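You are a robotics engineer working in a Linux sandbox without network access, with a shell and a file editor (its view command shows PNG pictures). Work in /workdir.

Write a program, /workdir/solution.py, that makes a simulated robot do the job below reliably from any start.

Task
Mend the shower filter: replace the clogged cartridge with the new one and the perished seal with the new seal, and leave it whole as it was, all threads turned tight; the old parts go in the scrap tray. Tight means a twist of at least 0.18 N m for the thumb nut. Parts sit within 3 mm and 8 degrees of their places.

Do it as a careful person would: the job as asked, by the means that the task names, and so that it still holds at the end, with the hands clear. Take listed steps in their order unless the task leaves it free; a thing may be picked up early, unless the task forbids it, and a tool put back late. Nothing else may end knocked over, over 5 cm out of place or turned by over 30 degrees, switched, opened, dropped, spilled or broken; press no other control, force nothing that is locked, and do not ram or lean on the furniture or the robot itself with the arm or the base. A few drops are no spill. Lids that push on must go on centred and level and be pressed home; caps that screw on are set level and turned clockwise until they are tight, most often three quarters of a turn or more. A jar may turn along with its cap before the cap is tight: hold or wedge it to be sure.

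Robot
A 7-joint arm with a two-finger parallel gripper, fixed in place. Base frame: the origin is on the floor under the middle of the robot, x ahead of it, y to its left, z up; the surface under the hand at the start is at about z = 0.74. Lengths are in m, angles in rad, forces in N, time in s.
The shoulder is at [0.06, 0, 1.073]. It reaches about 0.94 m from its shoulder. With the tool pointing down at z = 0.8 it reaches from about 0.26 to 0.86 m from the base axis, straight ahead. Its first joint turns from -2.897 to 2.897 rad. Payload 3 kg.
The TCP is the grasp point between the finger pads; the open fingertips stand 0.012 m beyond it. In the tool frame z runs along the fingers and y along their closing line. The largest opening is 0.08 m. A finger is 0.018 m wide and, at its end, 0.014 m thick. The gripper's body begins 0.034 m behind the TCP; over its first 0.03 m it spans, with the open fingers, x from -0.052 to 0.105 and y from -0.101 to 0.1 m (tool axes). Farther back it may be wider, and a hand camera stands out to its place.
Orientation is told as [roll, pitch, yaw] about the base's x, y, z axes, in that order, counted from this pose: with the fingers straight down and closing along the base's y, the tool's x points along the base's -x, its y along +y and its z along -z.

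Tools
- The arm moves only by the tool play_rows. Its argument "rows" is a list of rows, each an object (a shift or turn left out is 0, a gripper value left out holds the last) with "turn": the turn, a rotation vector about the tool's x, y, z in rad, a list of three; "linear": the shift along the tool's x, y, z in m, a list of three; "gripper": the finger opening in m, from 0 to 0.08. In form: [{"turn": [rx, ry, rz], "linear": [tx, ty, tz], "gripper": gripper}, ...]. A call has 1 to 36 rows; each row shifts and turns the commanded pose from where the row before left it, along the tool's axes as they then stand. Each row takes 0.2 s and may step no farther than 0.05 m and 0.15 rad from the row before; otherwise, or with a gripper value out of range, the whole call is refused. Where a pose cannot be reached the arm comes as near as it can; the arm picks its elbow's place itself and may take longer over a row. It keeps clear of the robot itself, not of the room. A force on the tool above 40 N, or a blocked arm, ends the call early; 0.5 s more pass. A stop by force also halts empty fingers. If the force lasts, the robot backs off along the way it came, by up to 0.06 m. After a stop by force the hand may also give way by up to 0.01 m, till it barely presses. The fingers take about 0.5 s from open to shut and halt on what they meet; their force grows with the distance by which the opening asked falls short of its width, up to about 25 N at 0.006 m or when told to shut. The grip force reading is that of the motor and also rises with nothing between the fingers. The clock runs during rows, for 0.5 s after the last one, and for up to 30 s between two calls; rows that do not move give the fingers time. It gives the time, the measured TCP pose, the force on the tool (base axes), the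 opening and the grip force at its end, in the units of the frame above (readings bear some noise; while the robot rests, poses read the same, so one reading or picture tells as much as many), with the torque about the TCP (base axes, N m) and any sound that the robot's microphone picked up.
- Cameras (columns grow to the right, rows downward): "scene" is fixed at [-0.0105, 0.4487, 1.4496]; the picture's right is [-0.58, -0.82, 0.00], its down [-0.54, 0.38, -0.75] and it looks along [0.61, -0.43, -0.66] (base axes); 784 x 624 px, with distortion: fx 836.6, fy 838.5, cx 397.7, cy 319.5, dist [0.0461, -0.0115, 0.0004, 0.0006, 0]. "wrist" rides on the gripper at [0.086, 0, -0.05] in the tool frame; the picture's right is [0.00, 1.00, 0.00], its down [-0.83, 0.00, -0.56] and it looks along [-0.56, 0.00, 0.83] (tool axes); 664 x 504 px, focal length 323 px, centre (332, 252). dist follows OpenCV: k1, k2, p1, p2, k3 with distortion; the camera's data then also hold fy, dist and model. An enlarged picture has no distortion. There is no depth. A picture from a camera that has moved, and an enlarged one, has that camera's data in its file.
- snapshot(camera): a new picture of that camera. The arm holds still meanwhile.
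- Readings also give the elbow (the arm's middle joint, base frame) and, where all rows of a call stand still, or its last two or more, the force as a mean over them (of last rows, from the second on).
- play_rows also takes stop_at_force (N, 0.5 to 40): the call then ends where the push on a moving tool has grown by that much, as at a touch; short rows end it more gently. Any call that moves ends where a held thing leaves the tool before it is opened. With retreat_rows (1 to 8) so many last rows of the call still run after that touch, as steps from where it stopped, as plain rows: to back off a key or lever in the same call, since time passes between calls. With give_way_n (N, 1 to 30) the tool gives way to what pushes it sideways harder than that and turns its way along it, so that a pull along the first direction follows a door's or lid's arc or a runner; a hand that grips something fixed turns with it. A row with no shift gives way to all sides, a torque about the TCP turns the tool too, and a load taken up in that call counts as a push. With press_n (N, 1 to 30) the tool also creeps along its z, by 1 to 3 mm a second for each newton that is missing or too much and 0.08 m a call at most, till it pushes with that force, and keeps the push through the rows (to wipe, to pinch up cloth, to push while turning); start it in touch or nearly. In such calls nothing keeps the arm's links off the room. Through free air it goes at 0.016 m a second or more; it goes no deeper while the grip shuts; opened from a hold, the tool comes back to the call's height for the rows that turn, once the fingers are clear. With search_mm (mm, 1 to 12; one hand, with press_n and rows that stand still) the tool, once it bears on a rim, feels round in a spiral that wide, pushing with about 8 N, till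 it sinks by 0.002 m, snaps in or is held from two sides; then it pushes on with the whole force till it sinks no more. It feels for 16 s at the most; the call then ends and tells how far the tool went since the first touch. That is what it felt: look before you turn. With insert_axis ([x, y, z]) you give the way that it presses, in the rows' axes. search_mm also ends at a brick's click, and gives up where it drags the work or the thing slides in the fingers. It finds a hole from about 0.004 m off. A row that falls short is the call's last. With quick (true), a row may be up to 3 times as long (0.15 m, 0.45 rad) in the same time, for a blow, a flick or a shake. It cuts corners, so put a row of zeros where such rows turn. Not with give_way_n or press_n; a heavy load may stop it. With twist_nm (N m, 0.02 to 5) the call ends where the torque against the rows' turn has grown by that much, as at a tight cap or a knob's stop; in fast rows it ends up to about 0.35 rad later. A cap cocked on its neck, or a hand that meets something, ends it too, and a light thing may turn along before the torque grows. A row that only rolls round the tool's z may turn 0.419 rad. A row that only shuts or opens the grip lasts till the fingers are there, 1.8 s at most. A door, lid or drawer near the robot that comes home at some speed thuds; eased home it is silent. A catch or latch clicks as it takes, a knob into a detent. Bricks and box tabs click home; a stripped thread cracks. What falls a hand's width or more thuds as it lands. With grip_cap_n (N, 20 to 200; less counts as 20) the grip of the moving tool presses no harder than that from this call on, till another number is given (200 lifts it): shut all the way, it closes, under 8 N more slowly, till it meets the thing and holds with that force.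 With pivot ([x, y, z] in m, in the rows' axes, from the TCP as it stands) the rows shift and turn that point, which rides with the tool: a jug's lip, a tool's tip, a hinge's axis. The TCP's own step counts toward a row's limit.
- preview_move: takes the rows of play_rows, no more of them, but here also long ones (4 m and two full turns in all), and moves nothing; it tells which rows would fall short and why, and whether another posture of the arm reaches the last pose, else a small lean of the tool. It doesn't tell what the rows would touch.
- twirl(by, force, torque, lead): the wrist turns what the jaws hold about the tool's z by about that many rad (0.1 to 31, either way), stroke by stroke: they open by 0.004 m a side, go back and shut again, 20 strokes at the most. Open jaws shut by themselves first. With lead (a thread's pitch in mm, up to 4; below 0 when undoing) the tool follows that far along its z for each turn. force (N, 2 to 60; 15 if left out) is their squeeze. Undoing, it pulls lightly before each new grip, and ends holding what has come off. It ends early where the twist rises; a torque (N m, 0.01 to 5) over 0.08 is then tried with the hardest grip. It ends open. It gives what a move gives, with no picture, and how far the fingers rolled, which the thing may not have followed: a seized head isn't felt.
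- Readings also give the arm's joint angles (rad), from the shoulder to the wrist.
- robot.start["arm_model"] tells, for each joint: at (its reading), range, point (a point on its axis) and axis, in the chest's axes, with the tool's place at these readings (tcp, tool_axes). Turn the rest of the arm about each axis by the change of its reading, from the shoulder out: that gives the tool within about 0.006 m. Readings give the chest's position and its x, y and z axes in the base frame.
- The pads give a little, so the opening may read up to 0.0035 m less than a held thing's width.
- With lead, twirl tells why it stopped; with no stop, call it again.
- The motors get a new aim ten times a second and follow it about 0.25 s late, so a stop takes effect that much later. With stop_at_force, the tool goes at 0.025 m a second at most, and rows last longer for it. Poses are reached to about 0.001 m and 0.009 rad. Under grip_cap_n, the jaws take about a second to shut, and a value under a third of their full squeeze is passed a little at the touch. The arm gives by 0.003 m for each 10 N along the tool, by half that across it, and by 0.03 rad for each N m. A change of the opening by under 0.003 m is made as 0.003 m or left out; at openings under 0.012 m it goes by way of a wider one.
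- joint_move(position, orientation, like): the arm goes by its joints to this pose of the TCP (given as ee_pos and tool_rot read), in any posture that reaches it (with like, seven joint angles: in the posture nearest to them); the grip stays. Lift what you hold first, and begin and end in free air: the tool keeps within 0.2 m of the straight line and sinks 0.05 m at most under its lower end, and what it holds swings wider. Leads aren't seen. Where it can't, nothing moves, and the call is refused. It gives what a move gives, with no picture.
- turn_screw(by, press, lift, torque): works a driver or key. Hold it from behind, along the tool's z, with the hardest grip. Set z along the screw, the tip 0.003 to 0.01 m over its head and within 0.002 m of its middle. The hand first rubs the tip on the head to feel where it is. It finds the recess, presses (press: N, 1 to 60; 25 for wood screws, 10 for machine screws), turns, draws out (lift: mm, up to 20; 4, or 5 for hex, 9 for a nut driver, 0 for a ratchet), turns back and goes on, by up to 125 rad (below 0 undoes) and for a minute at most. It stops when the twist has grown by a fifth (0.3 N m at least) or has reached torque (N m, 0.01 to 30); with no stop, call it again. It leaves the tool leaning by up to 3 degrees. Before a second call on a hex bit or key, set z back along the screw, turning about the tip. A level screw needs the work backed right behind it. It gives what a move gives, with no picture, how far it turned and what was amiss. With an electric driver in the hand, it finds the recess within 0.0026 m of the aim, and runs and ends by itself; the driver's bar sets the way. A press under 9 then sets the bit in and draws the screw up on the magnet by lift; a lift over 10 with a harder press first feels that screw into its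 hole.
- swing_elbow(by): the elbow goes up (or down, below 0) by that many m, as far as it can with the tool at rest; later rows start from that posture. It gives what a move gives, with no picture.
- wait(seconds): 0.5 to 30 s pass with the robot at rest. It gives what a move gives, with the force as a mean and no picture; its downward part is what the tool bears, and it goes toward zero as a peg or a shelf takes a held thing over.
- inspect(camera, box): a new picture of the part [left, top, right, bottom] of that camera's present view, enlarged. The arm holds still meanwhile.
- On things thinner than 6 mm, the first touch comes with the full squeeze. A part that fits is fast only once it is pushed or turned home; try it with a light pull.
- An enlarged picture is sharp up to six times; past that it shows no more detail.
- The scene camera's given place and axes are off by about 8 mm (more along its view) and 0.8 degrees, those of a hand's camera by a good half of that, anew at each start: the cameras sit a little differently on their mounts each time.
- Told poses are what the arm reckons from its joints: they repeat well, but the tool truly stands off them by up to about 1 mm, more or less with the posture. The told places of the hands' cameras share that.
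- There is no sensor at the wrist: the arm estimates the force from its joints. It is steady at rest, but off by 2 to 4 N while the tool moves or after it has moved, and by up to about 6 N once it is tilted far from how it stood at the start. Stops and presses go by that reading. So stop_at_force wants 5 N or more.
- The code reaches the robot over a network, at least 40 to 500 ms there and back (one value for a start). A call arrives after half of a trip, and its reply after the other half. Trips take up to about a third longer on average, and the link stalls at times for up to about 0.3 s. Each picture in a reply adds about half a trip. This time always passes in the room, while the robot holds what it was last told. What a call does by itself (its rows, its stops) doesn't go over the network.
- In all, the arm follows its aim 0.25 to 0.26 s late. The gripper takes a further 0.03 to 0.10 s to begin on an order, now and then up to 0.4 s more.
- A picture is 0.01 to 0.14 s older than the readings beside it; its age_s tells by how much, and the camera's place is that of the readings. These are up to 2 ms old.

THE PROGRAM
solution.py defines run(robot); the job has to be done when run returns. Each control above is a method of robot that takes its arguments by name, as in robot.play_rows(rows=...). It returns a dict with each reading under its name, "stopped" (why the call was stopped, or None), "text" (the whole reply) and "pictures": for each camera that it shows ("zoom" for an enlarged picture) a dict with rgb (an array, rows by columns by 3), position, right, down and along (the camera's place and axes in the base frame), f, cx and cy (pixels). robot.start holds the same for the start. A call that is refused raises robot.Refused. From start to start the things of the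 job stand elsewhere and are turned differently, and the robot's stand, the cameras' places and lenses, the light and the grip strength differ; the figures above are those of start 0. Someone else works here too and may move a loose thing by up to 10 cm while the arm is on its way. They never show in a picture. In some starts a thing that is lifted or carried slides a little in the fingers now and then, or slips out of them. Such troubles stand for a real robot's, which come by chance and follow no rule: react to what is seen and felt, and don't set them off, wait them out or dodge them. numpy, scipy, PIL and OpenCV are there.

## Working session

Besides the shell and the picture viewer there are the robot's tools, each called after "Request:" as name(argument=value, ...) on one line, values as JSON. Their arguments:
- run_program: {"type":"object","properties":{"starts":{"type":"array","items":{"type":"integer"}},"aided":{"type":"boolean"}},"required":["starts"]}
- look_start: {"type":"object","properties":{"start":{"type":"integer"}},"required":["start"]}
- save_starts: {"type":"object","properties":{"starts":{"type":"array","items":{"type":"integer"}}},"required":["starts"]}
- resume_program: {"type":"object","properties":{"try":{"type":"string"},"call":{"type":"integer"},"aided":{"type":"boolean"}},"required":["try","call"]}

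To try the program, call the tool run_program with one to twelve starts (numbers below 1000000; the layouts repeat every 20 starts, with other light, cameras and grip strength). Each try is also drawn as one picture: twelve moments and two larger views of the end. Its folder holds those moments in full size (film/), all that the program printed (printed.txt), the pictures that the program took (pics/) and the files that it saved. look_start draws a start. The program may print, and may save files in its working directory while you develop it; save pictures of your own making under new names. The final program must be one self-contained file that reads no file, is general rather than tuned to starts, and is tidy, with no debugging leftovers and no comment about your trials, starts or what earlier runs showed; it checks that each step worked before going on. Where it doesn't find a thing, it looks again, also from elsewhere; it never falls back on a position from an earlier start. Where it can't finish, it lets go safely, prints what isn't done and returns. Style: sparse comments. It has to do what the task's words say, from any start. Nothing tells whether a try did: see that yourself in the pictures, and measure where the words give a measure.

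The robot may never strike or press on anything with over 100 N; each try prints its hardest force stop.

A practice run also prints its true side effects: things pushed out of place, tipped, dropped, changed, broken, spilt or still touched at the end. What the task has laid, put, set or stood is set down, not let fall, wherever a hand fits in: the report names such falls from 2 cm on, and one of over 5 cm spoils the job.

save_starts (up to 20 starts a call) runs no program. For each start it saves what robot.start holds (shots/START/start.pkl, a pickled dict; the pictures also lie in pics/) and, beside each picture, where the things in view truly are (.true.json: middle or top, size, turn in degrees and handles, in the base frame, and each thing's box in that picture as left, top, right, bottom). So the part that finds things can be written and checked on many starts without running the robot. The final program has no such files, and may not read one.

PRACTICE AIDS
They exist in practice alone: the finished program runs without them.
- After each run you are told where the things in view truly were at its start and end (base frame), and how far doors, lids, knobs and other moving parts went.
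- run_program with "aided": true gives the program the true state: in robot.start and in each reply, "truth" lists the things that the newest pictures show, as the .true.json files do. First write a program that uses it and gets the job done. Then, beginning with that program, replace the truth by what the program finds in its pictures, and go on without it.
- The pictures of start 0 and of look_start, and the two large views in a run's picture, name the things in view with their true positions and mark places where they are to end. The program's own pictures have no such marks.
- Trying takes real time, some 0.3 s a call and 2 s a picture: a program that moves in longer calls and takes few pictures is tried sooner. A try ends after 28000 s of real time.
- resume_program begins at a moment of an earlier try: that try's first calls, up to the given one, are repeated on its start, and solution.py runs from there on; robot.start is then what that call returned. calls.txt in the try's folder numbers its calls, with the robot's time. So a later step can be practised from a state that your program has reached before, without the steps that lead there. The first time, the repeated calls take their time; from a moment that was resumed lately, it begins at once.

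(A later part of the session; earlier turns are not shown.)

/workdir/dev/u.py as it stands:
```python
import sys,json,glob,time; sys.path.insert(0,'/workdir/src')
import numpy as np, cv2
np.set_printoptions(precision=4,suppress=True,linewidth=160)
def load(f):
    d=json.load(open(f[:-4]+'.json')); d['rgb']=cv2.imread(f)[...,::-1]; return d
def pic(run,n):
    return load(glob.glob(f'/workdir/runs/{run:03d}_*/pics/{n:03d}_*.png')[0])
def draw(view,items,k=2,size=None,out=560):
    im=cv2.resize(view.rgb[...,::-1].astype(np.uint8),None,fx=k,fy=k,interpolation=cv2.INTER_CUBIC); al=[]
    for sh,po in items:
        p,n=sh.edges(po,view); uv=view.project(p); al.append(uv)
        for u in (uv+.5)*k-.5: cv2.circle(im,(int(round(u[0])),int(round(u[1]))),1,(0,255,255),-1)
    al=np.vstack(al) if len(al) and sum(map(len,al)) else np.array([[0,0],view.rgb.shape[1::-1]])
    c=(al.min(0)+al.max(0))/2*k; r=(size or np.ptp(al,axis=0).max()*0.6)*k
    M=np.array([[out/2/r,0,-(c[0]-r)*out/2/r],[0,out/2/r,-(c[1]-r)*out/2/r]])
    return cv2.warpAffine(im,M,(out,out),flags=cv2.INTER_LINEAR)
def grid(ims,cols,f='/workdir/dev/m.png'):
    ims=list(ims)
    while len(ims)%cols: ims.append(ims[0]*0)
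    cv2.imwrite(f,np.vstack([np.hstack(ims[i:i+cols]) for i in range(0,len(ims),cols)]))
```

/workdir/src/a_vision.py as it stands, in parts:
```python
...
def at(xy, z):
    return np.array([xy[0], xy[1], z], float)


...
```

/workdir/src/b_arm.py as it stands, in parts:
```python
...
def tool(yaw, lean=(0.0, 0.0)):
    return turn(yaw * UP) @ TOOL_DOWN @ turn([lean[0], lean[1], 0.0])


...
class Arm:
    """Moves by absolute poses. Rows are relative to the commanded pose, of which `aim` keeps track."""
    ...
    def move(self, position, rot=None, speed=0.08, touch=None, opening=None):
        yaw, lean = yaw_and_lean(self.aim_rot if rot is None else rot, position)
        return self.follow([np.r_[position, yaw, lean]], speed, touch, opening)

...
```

View /workdir/start0/pics/000_scene.png

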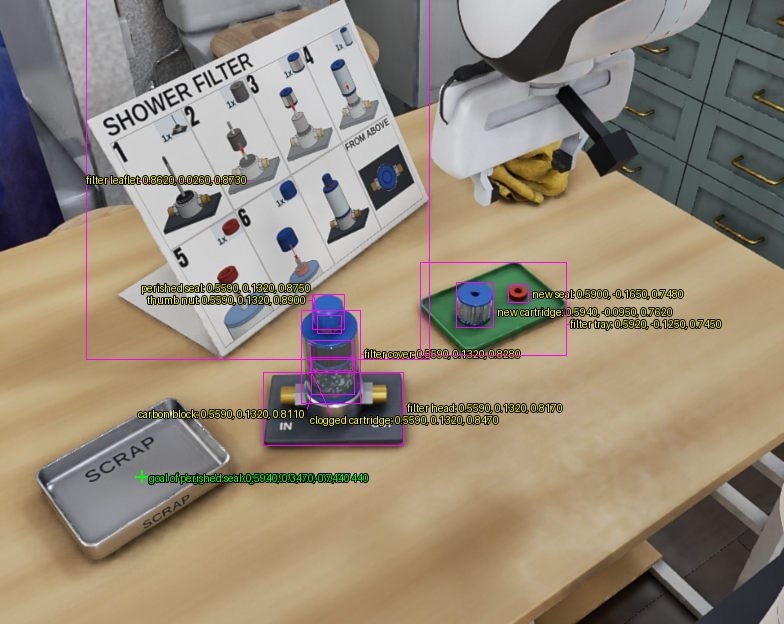

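View /workdir/dev/all_scene.png

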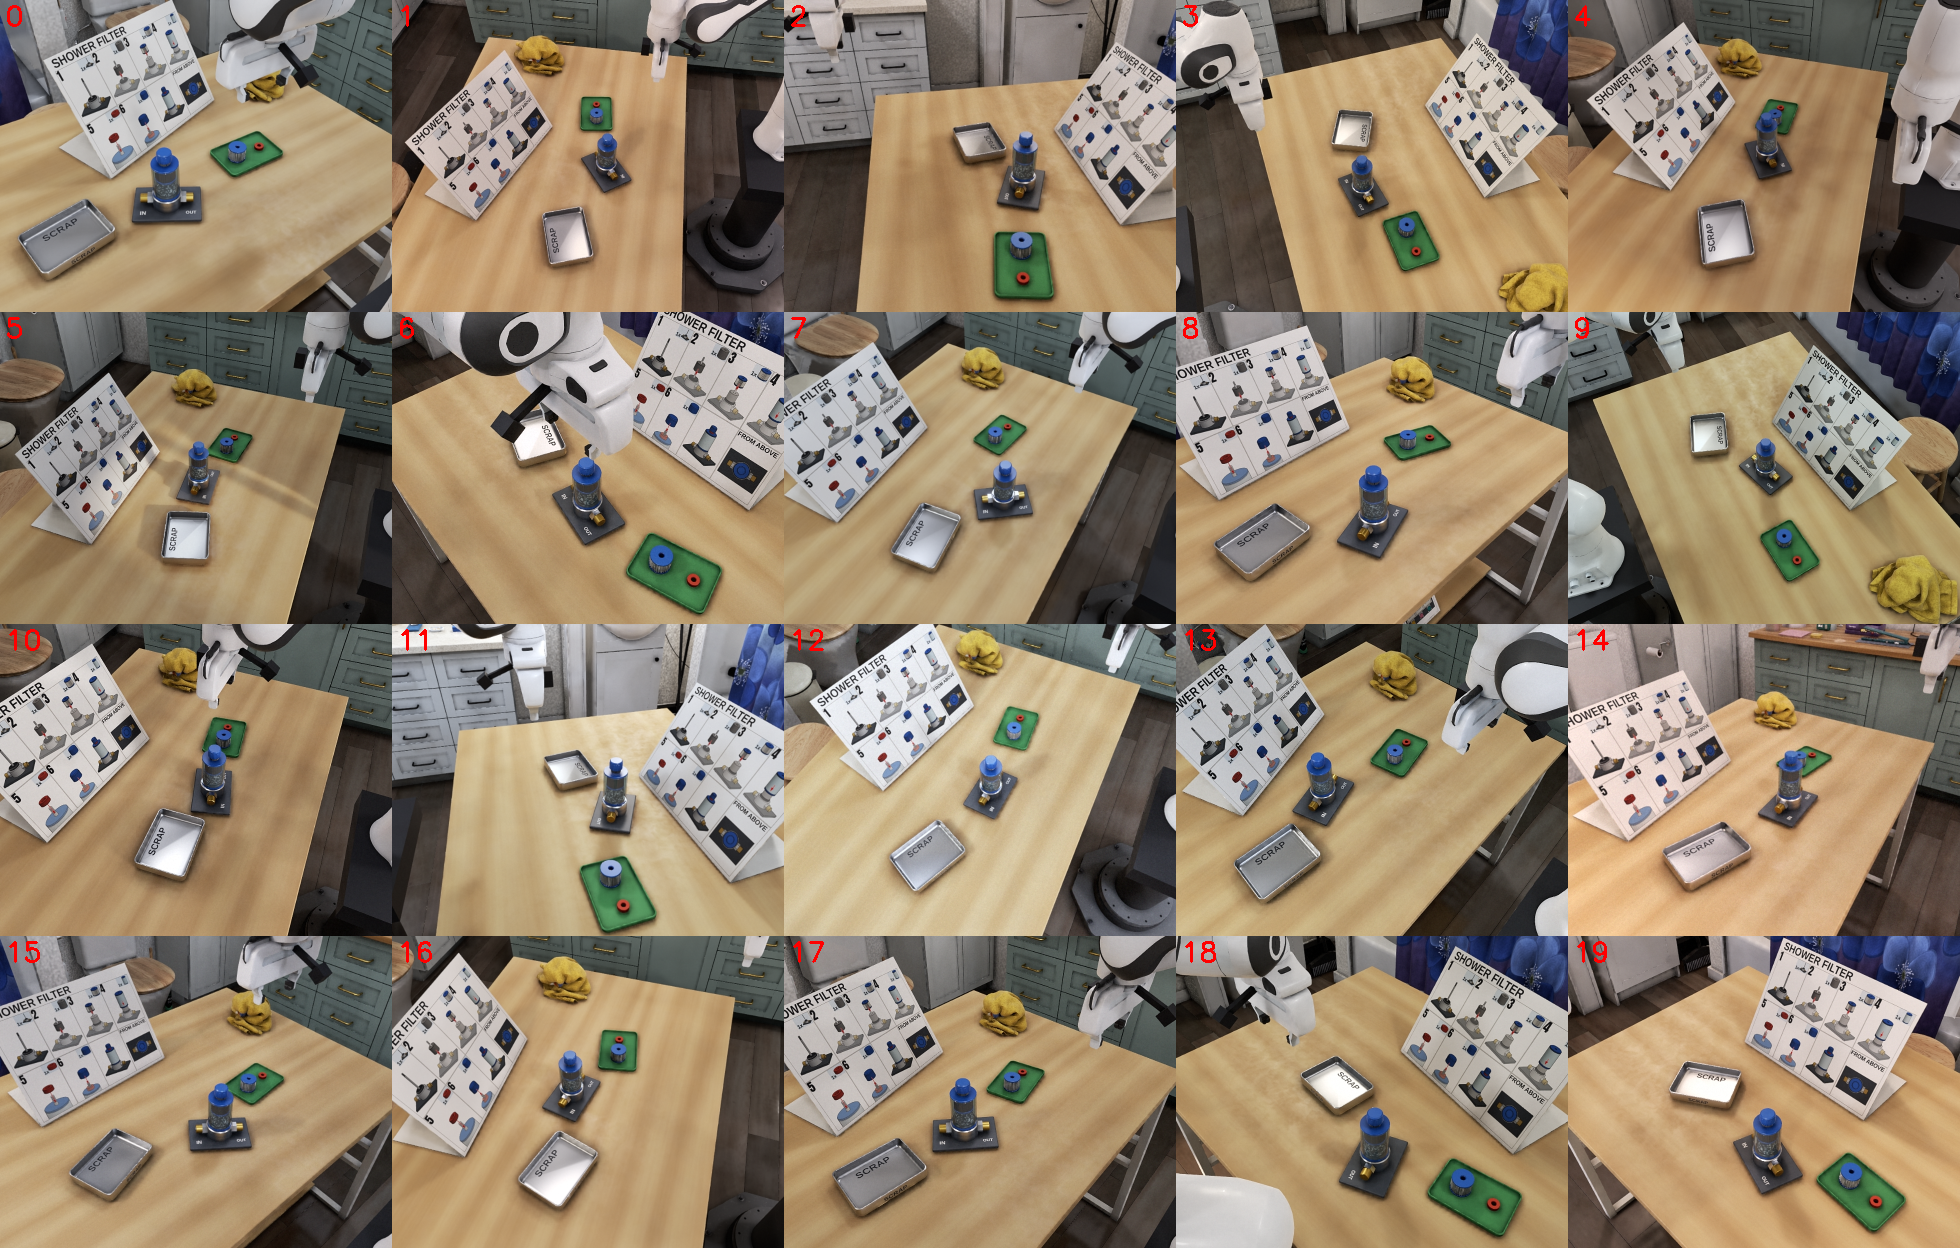

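```bash
cd /workdir; cat dev/lib0.py | head -120; ls shots/0 shots/0/pics; python3 -c "
import json
d=json.load(open('shots/0/pics/000_scene.true.json'))
print(json.dumps(d)[:2500])"
```

```text
import numpy as np, pickle
from scipy.spatial.transform import Rotation as Rot
R0=np.diag([-1.,1,-1])
def down(yaw=0,pitch=0,roll=0): return Rot.from_euler('xyz',[roll,pitch,yaw]).as_matrix()@R0
class Arm:
    def __init__(s,robot):
        s.robot=robot; s.r=robot.start; s.truth={}; s.take(robot.start,'start'); s.sync()
    def take(s,r,tag=''):
        for t in r.get('truth',[]): s.truth[t['name']]=t
        if 'ee_pos' in r:
            s.r=r; s.p=np.array(r['ee_pos']); s.R=Rot.from_euler('xyz',r['tool_rot']).as_matrix()@R0
            extra=[l for l in r['text'].split('\n') if not l.startswith(('time','ee_pos','tool_rot','force:','ft_t','opening','grip_f','joint','elbow','chest'))]
            print(f"{tag:10s} t={r['time']} p={r['ee_pos']} r={r['tool_rot']} F={r['force']} T={r['ft_torque']} o={r['opening']} g={r['grip_force']} st={r['stopped']}",*extra)
        return r
    def sync(s): s.cp=s.p.copy(); s.cR=s.R.copy(); s.n=1
    def call(s,name,tag=None,**k):
        r=s.take(getattr(s.robot,name)(**k),tag or name)
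        if name=='twirl' or r['stopped'] or 'press_n' in k: s.sync()
        return r
    def rows(s,p,R,step=0.04,grip=None,ease=True):
        d=np.array(p)-s.cp; w=Rot.from_matrix(s.cR.T@R).as_rotvec()
        k=1.5 if ease else 1
        n=int(min(35,max(1,np.ceil(k*np.linalg.norm(d)/step),np.ceil(k*np.linalg.norm(w)/0.14))))
        u=np.linspace(0,1,n+1); u=u*u*(3-2*u) if ease else u
        out=[]
        for a,b in zip(u,u[1:]):
            Ra=s.cR@Rot.from_rotvec(w*a).as_matrix()
            row={'linear':(Ra.T@d*(b-a)).tolist(),'turn':(w*(b-a)).tolist()}
            if grip is not None: row['gripper']=grip
            out.append(row)
        return out
    def move(s,p,R=None,step=0.04,grip=None,ease=True,tag='move',**k):
        R=s.cR if R is None else R
        rows=s.rows(p,R,step,grip,ease); far=np.linalg.norm(p-s.cp)>0.003
        s.cp=np.array(p,float); s.cR=R
        r=s.call('play_rows',tag,rows=rows,**k)
        if far and not r['stopped'] and np.linalg.norm(r['force'])<4:
            s.n=min(s.n+1,4); s.cp+=(s.p-s.cp)/s.n; s.cR=s.cR@Rot.from_rotvec(Rot.from_matrix(s.cR.T@s.R).as_rotvec()/s.n).as_matrix()
        return r
    def fine(s,p,R,tol=0.0003,**k):
        s.move(p,R,**k)
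        for i in range(3):
            if np.linalg.norm(s.p-p)<tol: break
            s.move(p,R,tag=' fix')
    def grip(s,w,**k): return s.call('play_rows','grip',rows=[{'gripper':w},{}],**k)
    def snap(s,c='wrist'):
        r=s.take(s.robot.snapshot(camera=c)); return r['pictures'][c]
    def zoom(s,box,c='wrist'):
        r=s.take(s.robot.inspect(camera=c,box=box)); return r['pictures']['zoom']
    def pos(s,n):
        t=s.truth[n]; return np.array(t.get('centre',t.get('top')))
    def show(s,*n):
        for x in n: t=s.truth[x]; print('    TRUE',x,t['centre'],t['yaw'],t['tilt'],t['foot_top_z'])
    def yaw(s):
        y=Rot.from_matrix(s.cR@R0).as_euler('xyz')[2]
        g=np.arctan2(s.p[1],s.p[0])-s.r['joint angles'][6]
        return y+2*np.pi*np.round((g-y)/2/np.pi)
    def spin(s,by,rise=0,rate=0.4,tag='spin',**k):
        n=int(np.ceil(abs(by)/rate))
        s.cp=s.cp+s.cR@[0,0,-rise]; s.cR=s.cR@Rot.from_rotvec([0,0,-by]).as_matrix()
        return s.call('play_rows',tag,rows=[{'turn':[0,0,-by/n],'linear':[0,0,-rise/n]}]*n,**k)
shots/0:
pics
start.pkl

shots/0/pics:
000_scene.json
000_scene.png
000_scene.true.json
000_wrist.json
000_wrist.png
000_wrist.true.json
{"time_s": 0.0, "things": [{"name": "filter head", "centre": [0.559, 0.132, 0.817], "size": [0.15, 0.1, 0.154], "yaw": -124.0, "tilt": 0, "foot_top_z": [0.74, 0.894], "box": [263, 372, 403, 445]}, {"name": "carbon block", "centre": [0.559, 0.132, 0.811], "size": [0.044, 0.044, 0.036], "yaw": -124.0, "tilt": 0, "foot_top_z": [0.793, 0.829], "box": [311, 357, 354, 394]}, {"name": "new cartridge", "centre": [0.594, -0.095, 0.762], "size": [0.044, 0.044, 0.036], "yaw": -93.0, "tilt": 0, "foot_top_z": [0.744, 0.78], "box": [456, 282, 493, 327]}, {"name": "filter cover", "centre": [0.559, 0.132, 0.828],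 "size": [0.058, 0.058, 0.086], "yaw": -124.0, "tilt": 0, "foot_top_z": [0.785, 0.871], "box": [301, 310, 360, 403]}, {"name": "new seal", "centre": [0.59, -0.165, 0.748], "size": [0.024, 0.024, 0.009], "yaw": -93.0, "tilt": 0, "foot_top_z": [0.744, 0.753], "box": [508, 285, 528, 302]}, {"name": "thumb nut", "centre": [0.559, 0.132, 0.89], "size": [0.032, 0.032, 0.021], "yaw": -124.0, "tilt": 0, "foot_top_z": [0.88, 0.901], "box": [312, 294, 344, 329]}, {"name": "clogged cartridge", "centre": [0.559, 0.132, 0.847], "size": [0.044, 0.044, 0.036], "yaw": -124.0, "tilt": 0, "foot_top_z": [0.829, 0.865], "box": [310, 340, 352, 370]}, {"name": "perished seal", "centre": [0.559, 0.132, 0.875], "size": [0.024, 0.024, 0.009], "yaw": -124.0, "tilt": 0, "foot_top_z": [0.871, 0.88], "box": [317, 315, 341, 333]}, {"name": "scrap", "top": [0.594, 0.347, 0.744], "size": [0.154, 0.114], "yaw": -84.0}, {"name": "filter tray", "centre": [0.592, -0.125, 0.745], "size": [0.16, 0.11, 0.011], "yaw": -93.0, "tilt": 0, "foot_top_z": [0.74, 0.751], "box": [420, 262, 566, 355]}, {"name": "filter leaflet", "centre": [0.862, 0.026, 0.873], "size": [0.42, 0.193, 0.265], "yaw": -73.0, "tilt": 0, "foot_top_z": [0.74, 1.005], "box": [86, -2, 429, 359]}]}
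```

```bash
cd /workdir; ls runs/007_start0/pics | grep png | tr '\n' ' '; echo; cat runs/007_start0/pics/072_*.json; echo; cat runs/007_start0/pics/003_*.json; echo; cat dev/v2.py | head -60; cat solution.py | tail -40
```

```text
000_scene.png 000_wrist.png 003_wrist.png 006_wrist.png 009_wrist.png 011_wrist.png 072_wrist.png 080_wrist.png 083_wrist.png 086_wrist.png 089_wrist.png 096_wrist.png 100_wrist.png 102_wrist.png 106_wrist.png 113_wrist.png 116_wrist.png 118_wrist.png 122_wrist.png 128_wrist.png 132_wrist.png 133_zoom.png 136_wrist.png 138_wrist.png 142_wrist.png 145_wrist.png 147_wrist.png 151_wrist.png 154_wrist.png 156_wrist.png 159_wrist.png 163_wrist.png 165_wrist.png 169_wrist.png 172_wrist.png 174_wrist.png 177_wrist.png 181_wrist.png 183_wrist.png 186_wrist.png 189_wrist.png 191_wrist.png 195_wrist.png 198_wrist.png 200_wrist.png 
{"position": [0.4732, 0.1308, 1.0006], "right": [-0.0032, 1.0, 0.0036], "down": [0.8262, 0.0007, 0.5634], "along": [0.5634, 0.0048, -0.8262], "f": 322.7, "cx": 332.0, "cy": 252.0, "age_s": 0.087}
{"position": [0.623, 0.0739, 0.9809], "right": [-0.6736, -0.739, 0.0042], "down": [-0.6106, 0.5598, 0.5601], "along": [-0.4164, 0.3748, -0.8284], "f": 322.7, "cx": 332.0, "cy": 252.0, "age_s": 0.101}
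from u import *
from a_vision import *
WHOLE = Shape(BLUE, [(26, 0, BLUE), (29, 0, BLUE), (29, 5, GLASS), (28.6, 5, GLASS), (28.6, 83, BLUE),
                     (29, 83, BLUE), (29, 85.3, BLUE), (28.3, 86, BLUE), (12, 86, HOLE), (12, 95, BLUE), (15,95,BLUE),(15.7,95.7,BLUE),(15.7,110.5,BLUE),(15.2,111,BLUE),(15.2,114,BLUE),(13.2,116,BLUE),(0,116,BLUE),(0,83,BLUE),
                     (26, 83, GLASS), (26, 5, BLUE)])
def plate(c,yaw,dims,view):
    L,W,top,bot=dims; P=[];T=[];N=[]
    for k in range(4):
        n=heading(yaw+k*np.pi/2); t=heading(yaw+(k+1)*np.pi/2); a,b=(L,W) if k%2==0 else (W,L)
        z=bot if (view.origin-c)@n>a else top
        s=np.linspace(-1,1,30 if k%2 else 20)*(b-.008)
        P.append(at(c,c[2]+z)+a*n+np.outer(s,t)); T.append(np.tile(t,(len(s),1))); N.append(np.tile(n,(len(s),1)))
    P,T,N=map(np.vstack,(P,T,N)); uv,nn=view.normals(P,T)
    nn*=np.sign(np.sum((view.project(P+1e-3*N)-uv)*nn,1))[:,None]
    return P,nn
views=[View(pic(7,n)) for n in (3,6,9,11)]+[View(pic(3,n)) for n in (8,)]+[View(pic(2,n)) for n in (9,10,0) if n]
x=np.zeros(14); c0=np.array([.559,.132,.785+.058]); d0=np.array([.075,.05,-.092,-.1]); y0=np.radians(-124)
prior=np.array([.005]*3+[.01]*3+[.01,.01,1e-5,.1]+[.002]*4)
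for reach in (.008,.005,.003,.002,.001,.001,.001):
    F=[]
    for v in views:
        v.remount(x[:6]); c=c0+x[6:9]; s=v.scale(c)
        p,n=WHOLE.edges(Pose(c,UP),v); uv,g=v.match(v.contrast(BLUE),p,n,max(2,reach*s))
        P,nn=plate(c,y0+x[9],d0+x[10:],v); U,G=v.match(v.contrast(BLUE),P,nn,max(2,reach*s*.7))
        G&=WHOLE.cast(Pose(c,UP),v.origin,v.rays(U))==0
        F.append((v,p[g]-c,n[g],uv[g],G,nn,U,max(.6,reach*s*.3)))
    def res(x,sep=False):
        o=[]
        for v,p,n,uv,G,nn,U,noise in F:
            v.remount(x[:6]); c=c0+x[6:9]
            o.append(np.sum((v.project(p+c)-uv)*n,1)/noise)
            o.append(np.sum((v.project(plate(c,y0+x[9],d0+x[10:],v)[0])-U)*nn,1)[G]/noise)
        return o if sep else np.concatenate(o)
    x=solve(res,x,prior)
    print(x[:3]*1e3,np.degrees(x[3:6]),c0+x[6:9],np.degrees(y0+x[9]),d0+x[10:]+[0,0,.843,.843])
print([ (round(float(np.median(r)),2),round(float(np.median(abs(r))),2)) for r in res(x,True)])
np.save('mount0.npy',x[:6])
ims=[]
for v in views[:6]:
    class Pl:
        def edges(s,po,v): return plate(c0+x[6:9],y0+x[9],d0+x[10:],v)
    ims.append(draw(v,[(WHOLE,Pose(c0+x[6:9],UP)),(Pl(),None)],k=2))
grid(ims,3)
for run,n,sh,c in ((7,72,NUT,(.559,.132,.9475)),(7,200,NUT,(.56,.132,.903)),(7,198,NUT,(.56,.132,.915)),(7,163,COVER,(.56,.132,.947)),(7,122,cartridge(BROWN),(.559,.132,.922)),(7,136,cartridge(WHITE),(.585,-.118,.762)),(7,136,seal(RED),(.59,-.165,.7485)),(7,80,NUT,(.509,-.111,.7505))):
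    v=View(pic(run,n),x[:6]); p=fit(sh,Pose(np.array(c),UP),[v],(.02,.02,.02,0.05)); print(n,c,p)
    def move(s,p,R=None,step=0.04,grip=None,ease=True,tag='move',**k):
        R=s.cR if R is None else R
        rows=s.rows(p,R,step,grip,ease); far=np.linalg.norm(p-s.cp)>0.003
        s.cp=np.array(p,float); s.cR=R
        r=s.call('play_rows',tag,rows=rows,**k)
        if far and not r['stopped'] and np.linalg.norm(r['force'])<4:
            s.n=min(s.n+1,4); s.cp+=(s.p-s.cp)/s.n; s.cR=s.cR@Rot.from_rotvec(Rot.from_matrix(s.cR.T@s.R).as_rotvec()/s.n).as_matrix()
        return r
    def fine(s,p,R,tol=0.0003,**k):
        s.move(p,R,**k)
        for i in range(3):
            if np.linalg.norm(s.p-p)<tol: break
            s.move(p,R,tag=' fix')
    def grip(s,w,**k): return s.call('play_rows','grip',rows=[{'gripper':w},{}],**k)
    def snap(s,c='wrist'):
        r=s.take(s.robot.snapshot(camera=c)); return r['pictures'][c]
    def zoom(s,box,c='wrist'):
        r=s.take(s.robot.inspect(camera=c,box=box)); return r['pictures']['zoom']
    def pos(s,n):
        t=s.truth[n]; return np.array(t.get('centre',t.get('top')))
    def show(s,*n):
        for x in n: t=s.truth[x]; print('    TRUE',x,t['centre'],t['yaw'],t['tilt'],t['foot_top_z'])
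    def yaw(s):
        y=Rot.from_matrix(s.cR@R0).as_euler('xyz')[2]
        g=np.arctan2(s.p[1],s.p[0])-s.r['joint angles'][6]
        return y+2*np.pi*np.round((g-y)/2/np.pi)
    def spin(s,by,rise=0,rate=0.4,tag='spin',**k):
        n=int(np.ceil(abs(by)/rate))
        s.cp=s.cp+s.cR@[0,0,-rise]; s.cR=s.cR@Rot.from_rotvec([0,0,-by]).as_matrix()
        return s.call('play_rows',tag,rows=[{'turn':[0,0,-by/n],'linear':[0,0,-rise/n]}]*n,**k)
def run(robot):
    a=Arm(robot); a.snap(); R=down(0)
    h=np.array([0.559,0.1317]); az=np.arctan2(h[1],h[0])
    P=lambda xy,z: np.array([xy[0],xy[1],z])
    a.spin(az+2.8-a.yaw()); a.move(P(h,0.892),down(az+2.8))
    a.grip(0)
    for i in range(28):
        r=a.spin(-0.15); a.snap(); a.show('thumb nut','filter head')
        if abs(a.truth['filter head']['yaw']+124)>15: break
    a.grip(0.044)
```

```bash
cd /workdir; ls runs/010_start0; cut -c1-220 runs/010_start0/printed.txt | tail -30; cd dev; python3 -c "
from u import *
ims=[]
for n in (3,6,72,80,83,122,128,132,136,159,172,198):
    p=pic(7,n); im=cv2.resize(p['rgb'][...,::-1],(498,378)); cv2.putText(im,str(n),(5,25),0,0.8,(0,0,255),2); ims.append(im)
grid(ims,4)"
```

```text
calls.txt
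film
film.png
pics
printed.txt
solution.py
    TRUE thumb nut [0.559, 0.132, 0.89] 114.0 0 [0.88, 0.901]
    TRUE filter head [0.559, 0.132, 0.817] -124.0 0 [0.74, 0.894]
spin       t=251.9 p=[0.5594, 0.1309, 0.8938] r=[0.002, 0.0, 2.286] F=[0.3, -0.7, 0.1] T=[0.08, 0.06, 0.16] o=0.0306 g=23.2 st=None
    TRUE thumb nut [0.559, 0.132, 0.89] 114.0 0 [0.88, 0.901]
    TRUE filter head [0.559, 0.132, 0.817] -124.0 0 [0.74, 0.894]
spin       t=252.8 p=[0.5592, 0.1307, 0.8937] r=[0.002, 0.0, 2.142] F=[-1.5, -2.6, 1.2] T=[-0.14, 0.12, 0.52] o=0.0306 g=23.5 st=None
    TRUE thumb nut [0.559, 0.133, 0.89] 108.0 0 [0.88, 0.901]
    TRUE filter head [0.559, 0.133, 0.817] -124.0 0 [0.74, 0.894]
spin       t=253.8 p=[0.5589, 0.1313, 0.8936] r=[0.002, 0.0, 2.0] F=[-1.9, -0.2, 0.3] T=[0.05, 0.02, 0.49] o=0.0309 g=24.1 st=None
    TRUE thumb nut [0.559, 0.133, 0.89] 103.0 0 [0.88, 0.901]
    TRUE filter head [0.559, 0.133, 0.817] -127.0 0 [0.74, 0.894]
spin       t=254.7 p=[0.559, 0.1306, 0.8935] r=[0.002, -0.002, 1.842] F=[-5.3, -1.4, 2.3] T=[-0.01, -0.02, 0.38] o=0.0315 g=25.1 st=None
    TRUE thumb nut [0.559, 0.134, 0.89] 101.0 0 [0.88, 0.901]
    TRUE filter head [0.559, 0.134, 0.817] -129.0 0 [0.74, 0.894]
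spin       t=255.7 p=[0.5586, 0.1318, 0.8935] r=[0.002, -0.002, 1.691] F=[-1.6, 0.3, 0.5] T=[0.12, 0.29, 0.19] o=0.0315 g=25.1 st=None
    TRUE thumb nut [0.559, 0.136, 0.89] 98.0 0 [0.88, 0.901]
    TRUE filter head [0.559, 0.136, 0.817] -132.0 0 [0.74, 0.894]
spin       t=256.6 p=[0.5582, 0.1314, 0.8936] r=[0.004, -0.002, 1.534] F=[-4.8, -0.4, 0.8] T=[0.11, 0.05, 0.15] o=0.0312 g=24.1 st=None
    TRUE thumb nut [0.559, 0.138, 0.891] 97.0 0 [0.88, 0.901]
    TRUE filter head [0.559, 0.138, 0.817] -134.0 0 [0.74, 0.894]
spin       t=257.6 p=[0.5596, 0.1315, 0.8934] r=[0.0, 0.001, 1.379] F=[0.3, 4.6, -0.7] T=[-0.13, 0.0, -0.05] o=0.0306 g=23.2 st=None
    TRUE thumb nut [0.562, 0.139, 0.89] 93.0 0 [0.88, 0.901]
    TRUE filter head [0.562, 0.139, 0.817] -137.0 0 [0.74, 0.894]
spin       t=258.5 p=[0.5588, 0.1317, 0.8933] r=[0.0, 0.0, 1.243] F=[-1.7, 1.1, -0.6] T=[-0.03, 0.02, 0.43] o=0.0306 g=24.1 st=None
    TRUE thumb nut [0.562, 0.139, 0.89] 91.0 0 [0.88, 0.901]
    TRUE filter head [0.562, 0.139, 0.817] -139.0 0 [0.74, 0.894]
spin       t=259.5 p=[0.5591, 0.1313, 0.8934] r=[0.002, 0.002, 1.089] F=[-3.5, 1.7, 0.2] T=[0.02, 0.13, 0.28] o=0.0309 g=23.8 st=None
    TRUE thumb nut [0.564, 0.139, 0.89] 86.0 0 [0.88, 0.901]
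    TRUE filter head [0.564, 0.139, 0.817] -144.0 0 [0.74, 0.894]
grip       t=260.8 p=[0.5598, 0.1305, 0.8942] r=[0.0, -0.007, 1.08] F=[0.8, 0.3, -0.2] T=[-0.01, 0.16, 0.04] o=0.0438 g=0.1 st=None mean force: [-0.11, 0.68, -0.57]
```

View /workdir/dev/m.png

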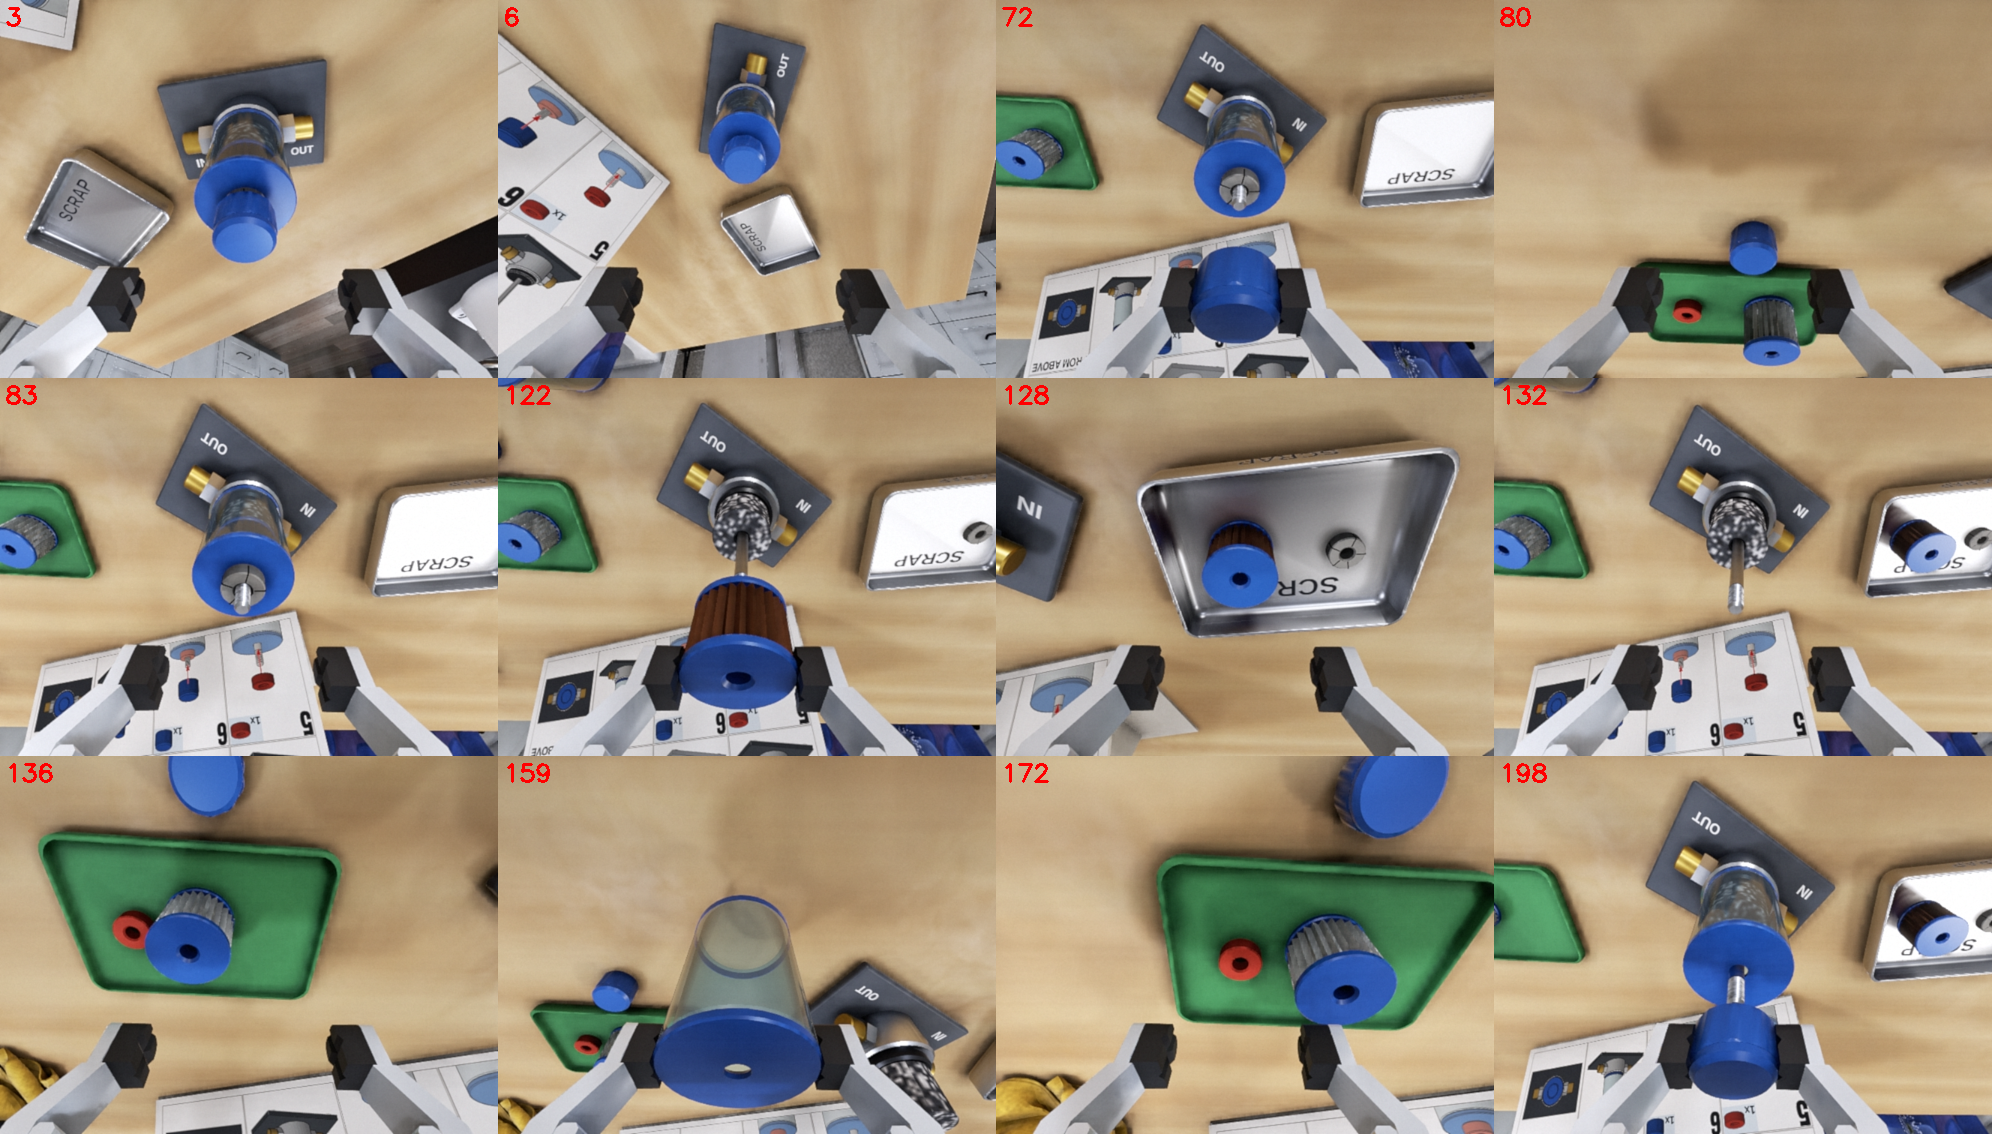

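```bash
cd /workdir; cat runs/007_start0/pics/133_zoom.json; echo; cat runs/007_start0/pics/132_wrist.json; echo; grep -n "inspect" runs/007_start0/calls.txt | head -3
cat > src/t_survey.py <<'EOF'


def run(robot):
    arm = Arm(robot)
    print(robot.preview_move(rows=[{'linear': [-0.6, 0, 0]}]))
    for xy, yaw in (((0.42, 0.10), 0.0), ((0.45, 0.22), 0.6), ((0.47, -0.10), -0.5)):
        arm.move(at(xy, 1.1), tool(yaw), speed=0.2, opening=0.08)
        robot.snapshot(camera='wrist')
        print(arm.position, arm.yaw, arm.reply['time'])
EOF
cat src/a_vision.py src/b_arm.py src/t_survey.py > solution.py
```

```text
{"position": [0.4734, 0.1314, 0.9819], "right": [-0.003, 1.0, 0.0011], "down": [0.8312, 0.0019, 0.556], "along": [0.556, 0.0026, -0.8312], "f": 813.1, "cx": 332.0, "cy": 131.0, "age_s": 0.08}
{"position": [0.4734, 0.1313, 0.9819], "right": [-0.0031, 1.0, 0.0013], "down": [0.8312, 0.0019, 0.556], "along": [0.556, 0.0028, -0.8312], "f": 322.7, "cx": 332.0, "cy": 252.0, "age_s": 0.107}
108:108 179.7 s inspect
```

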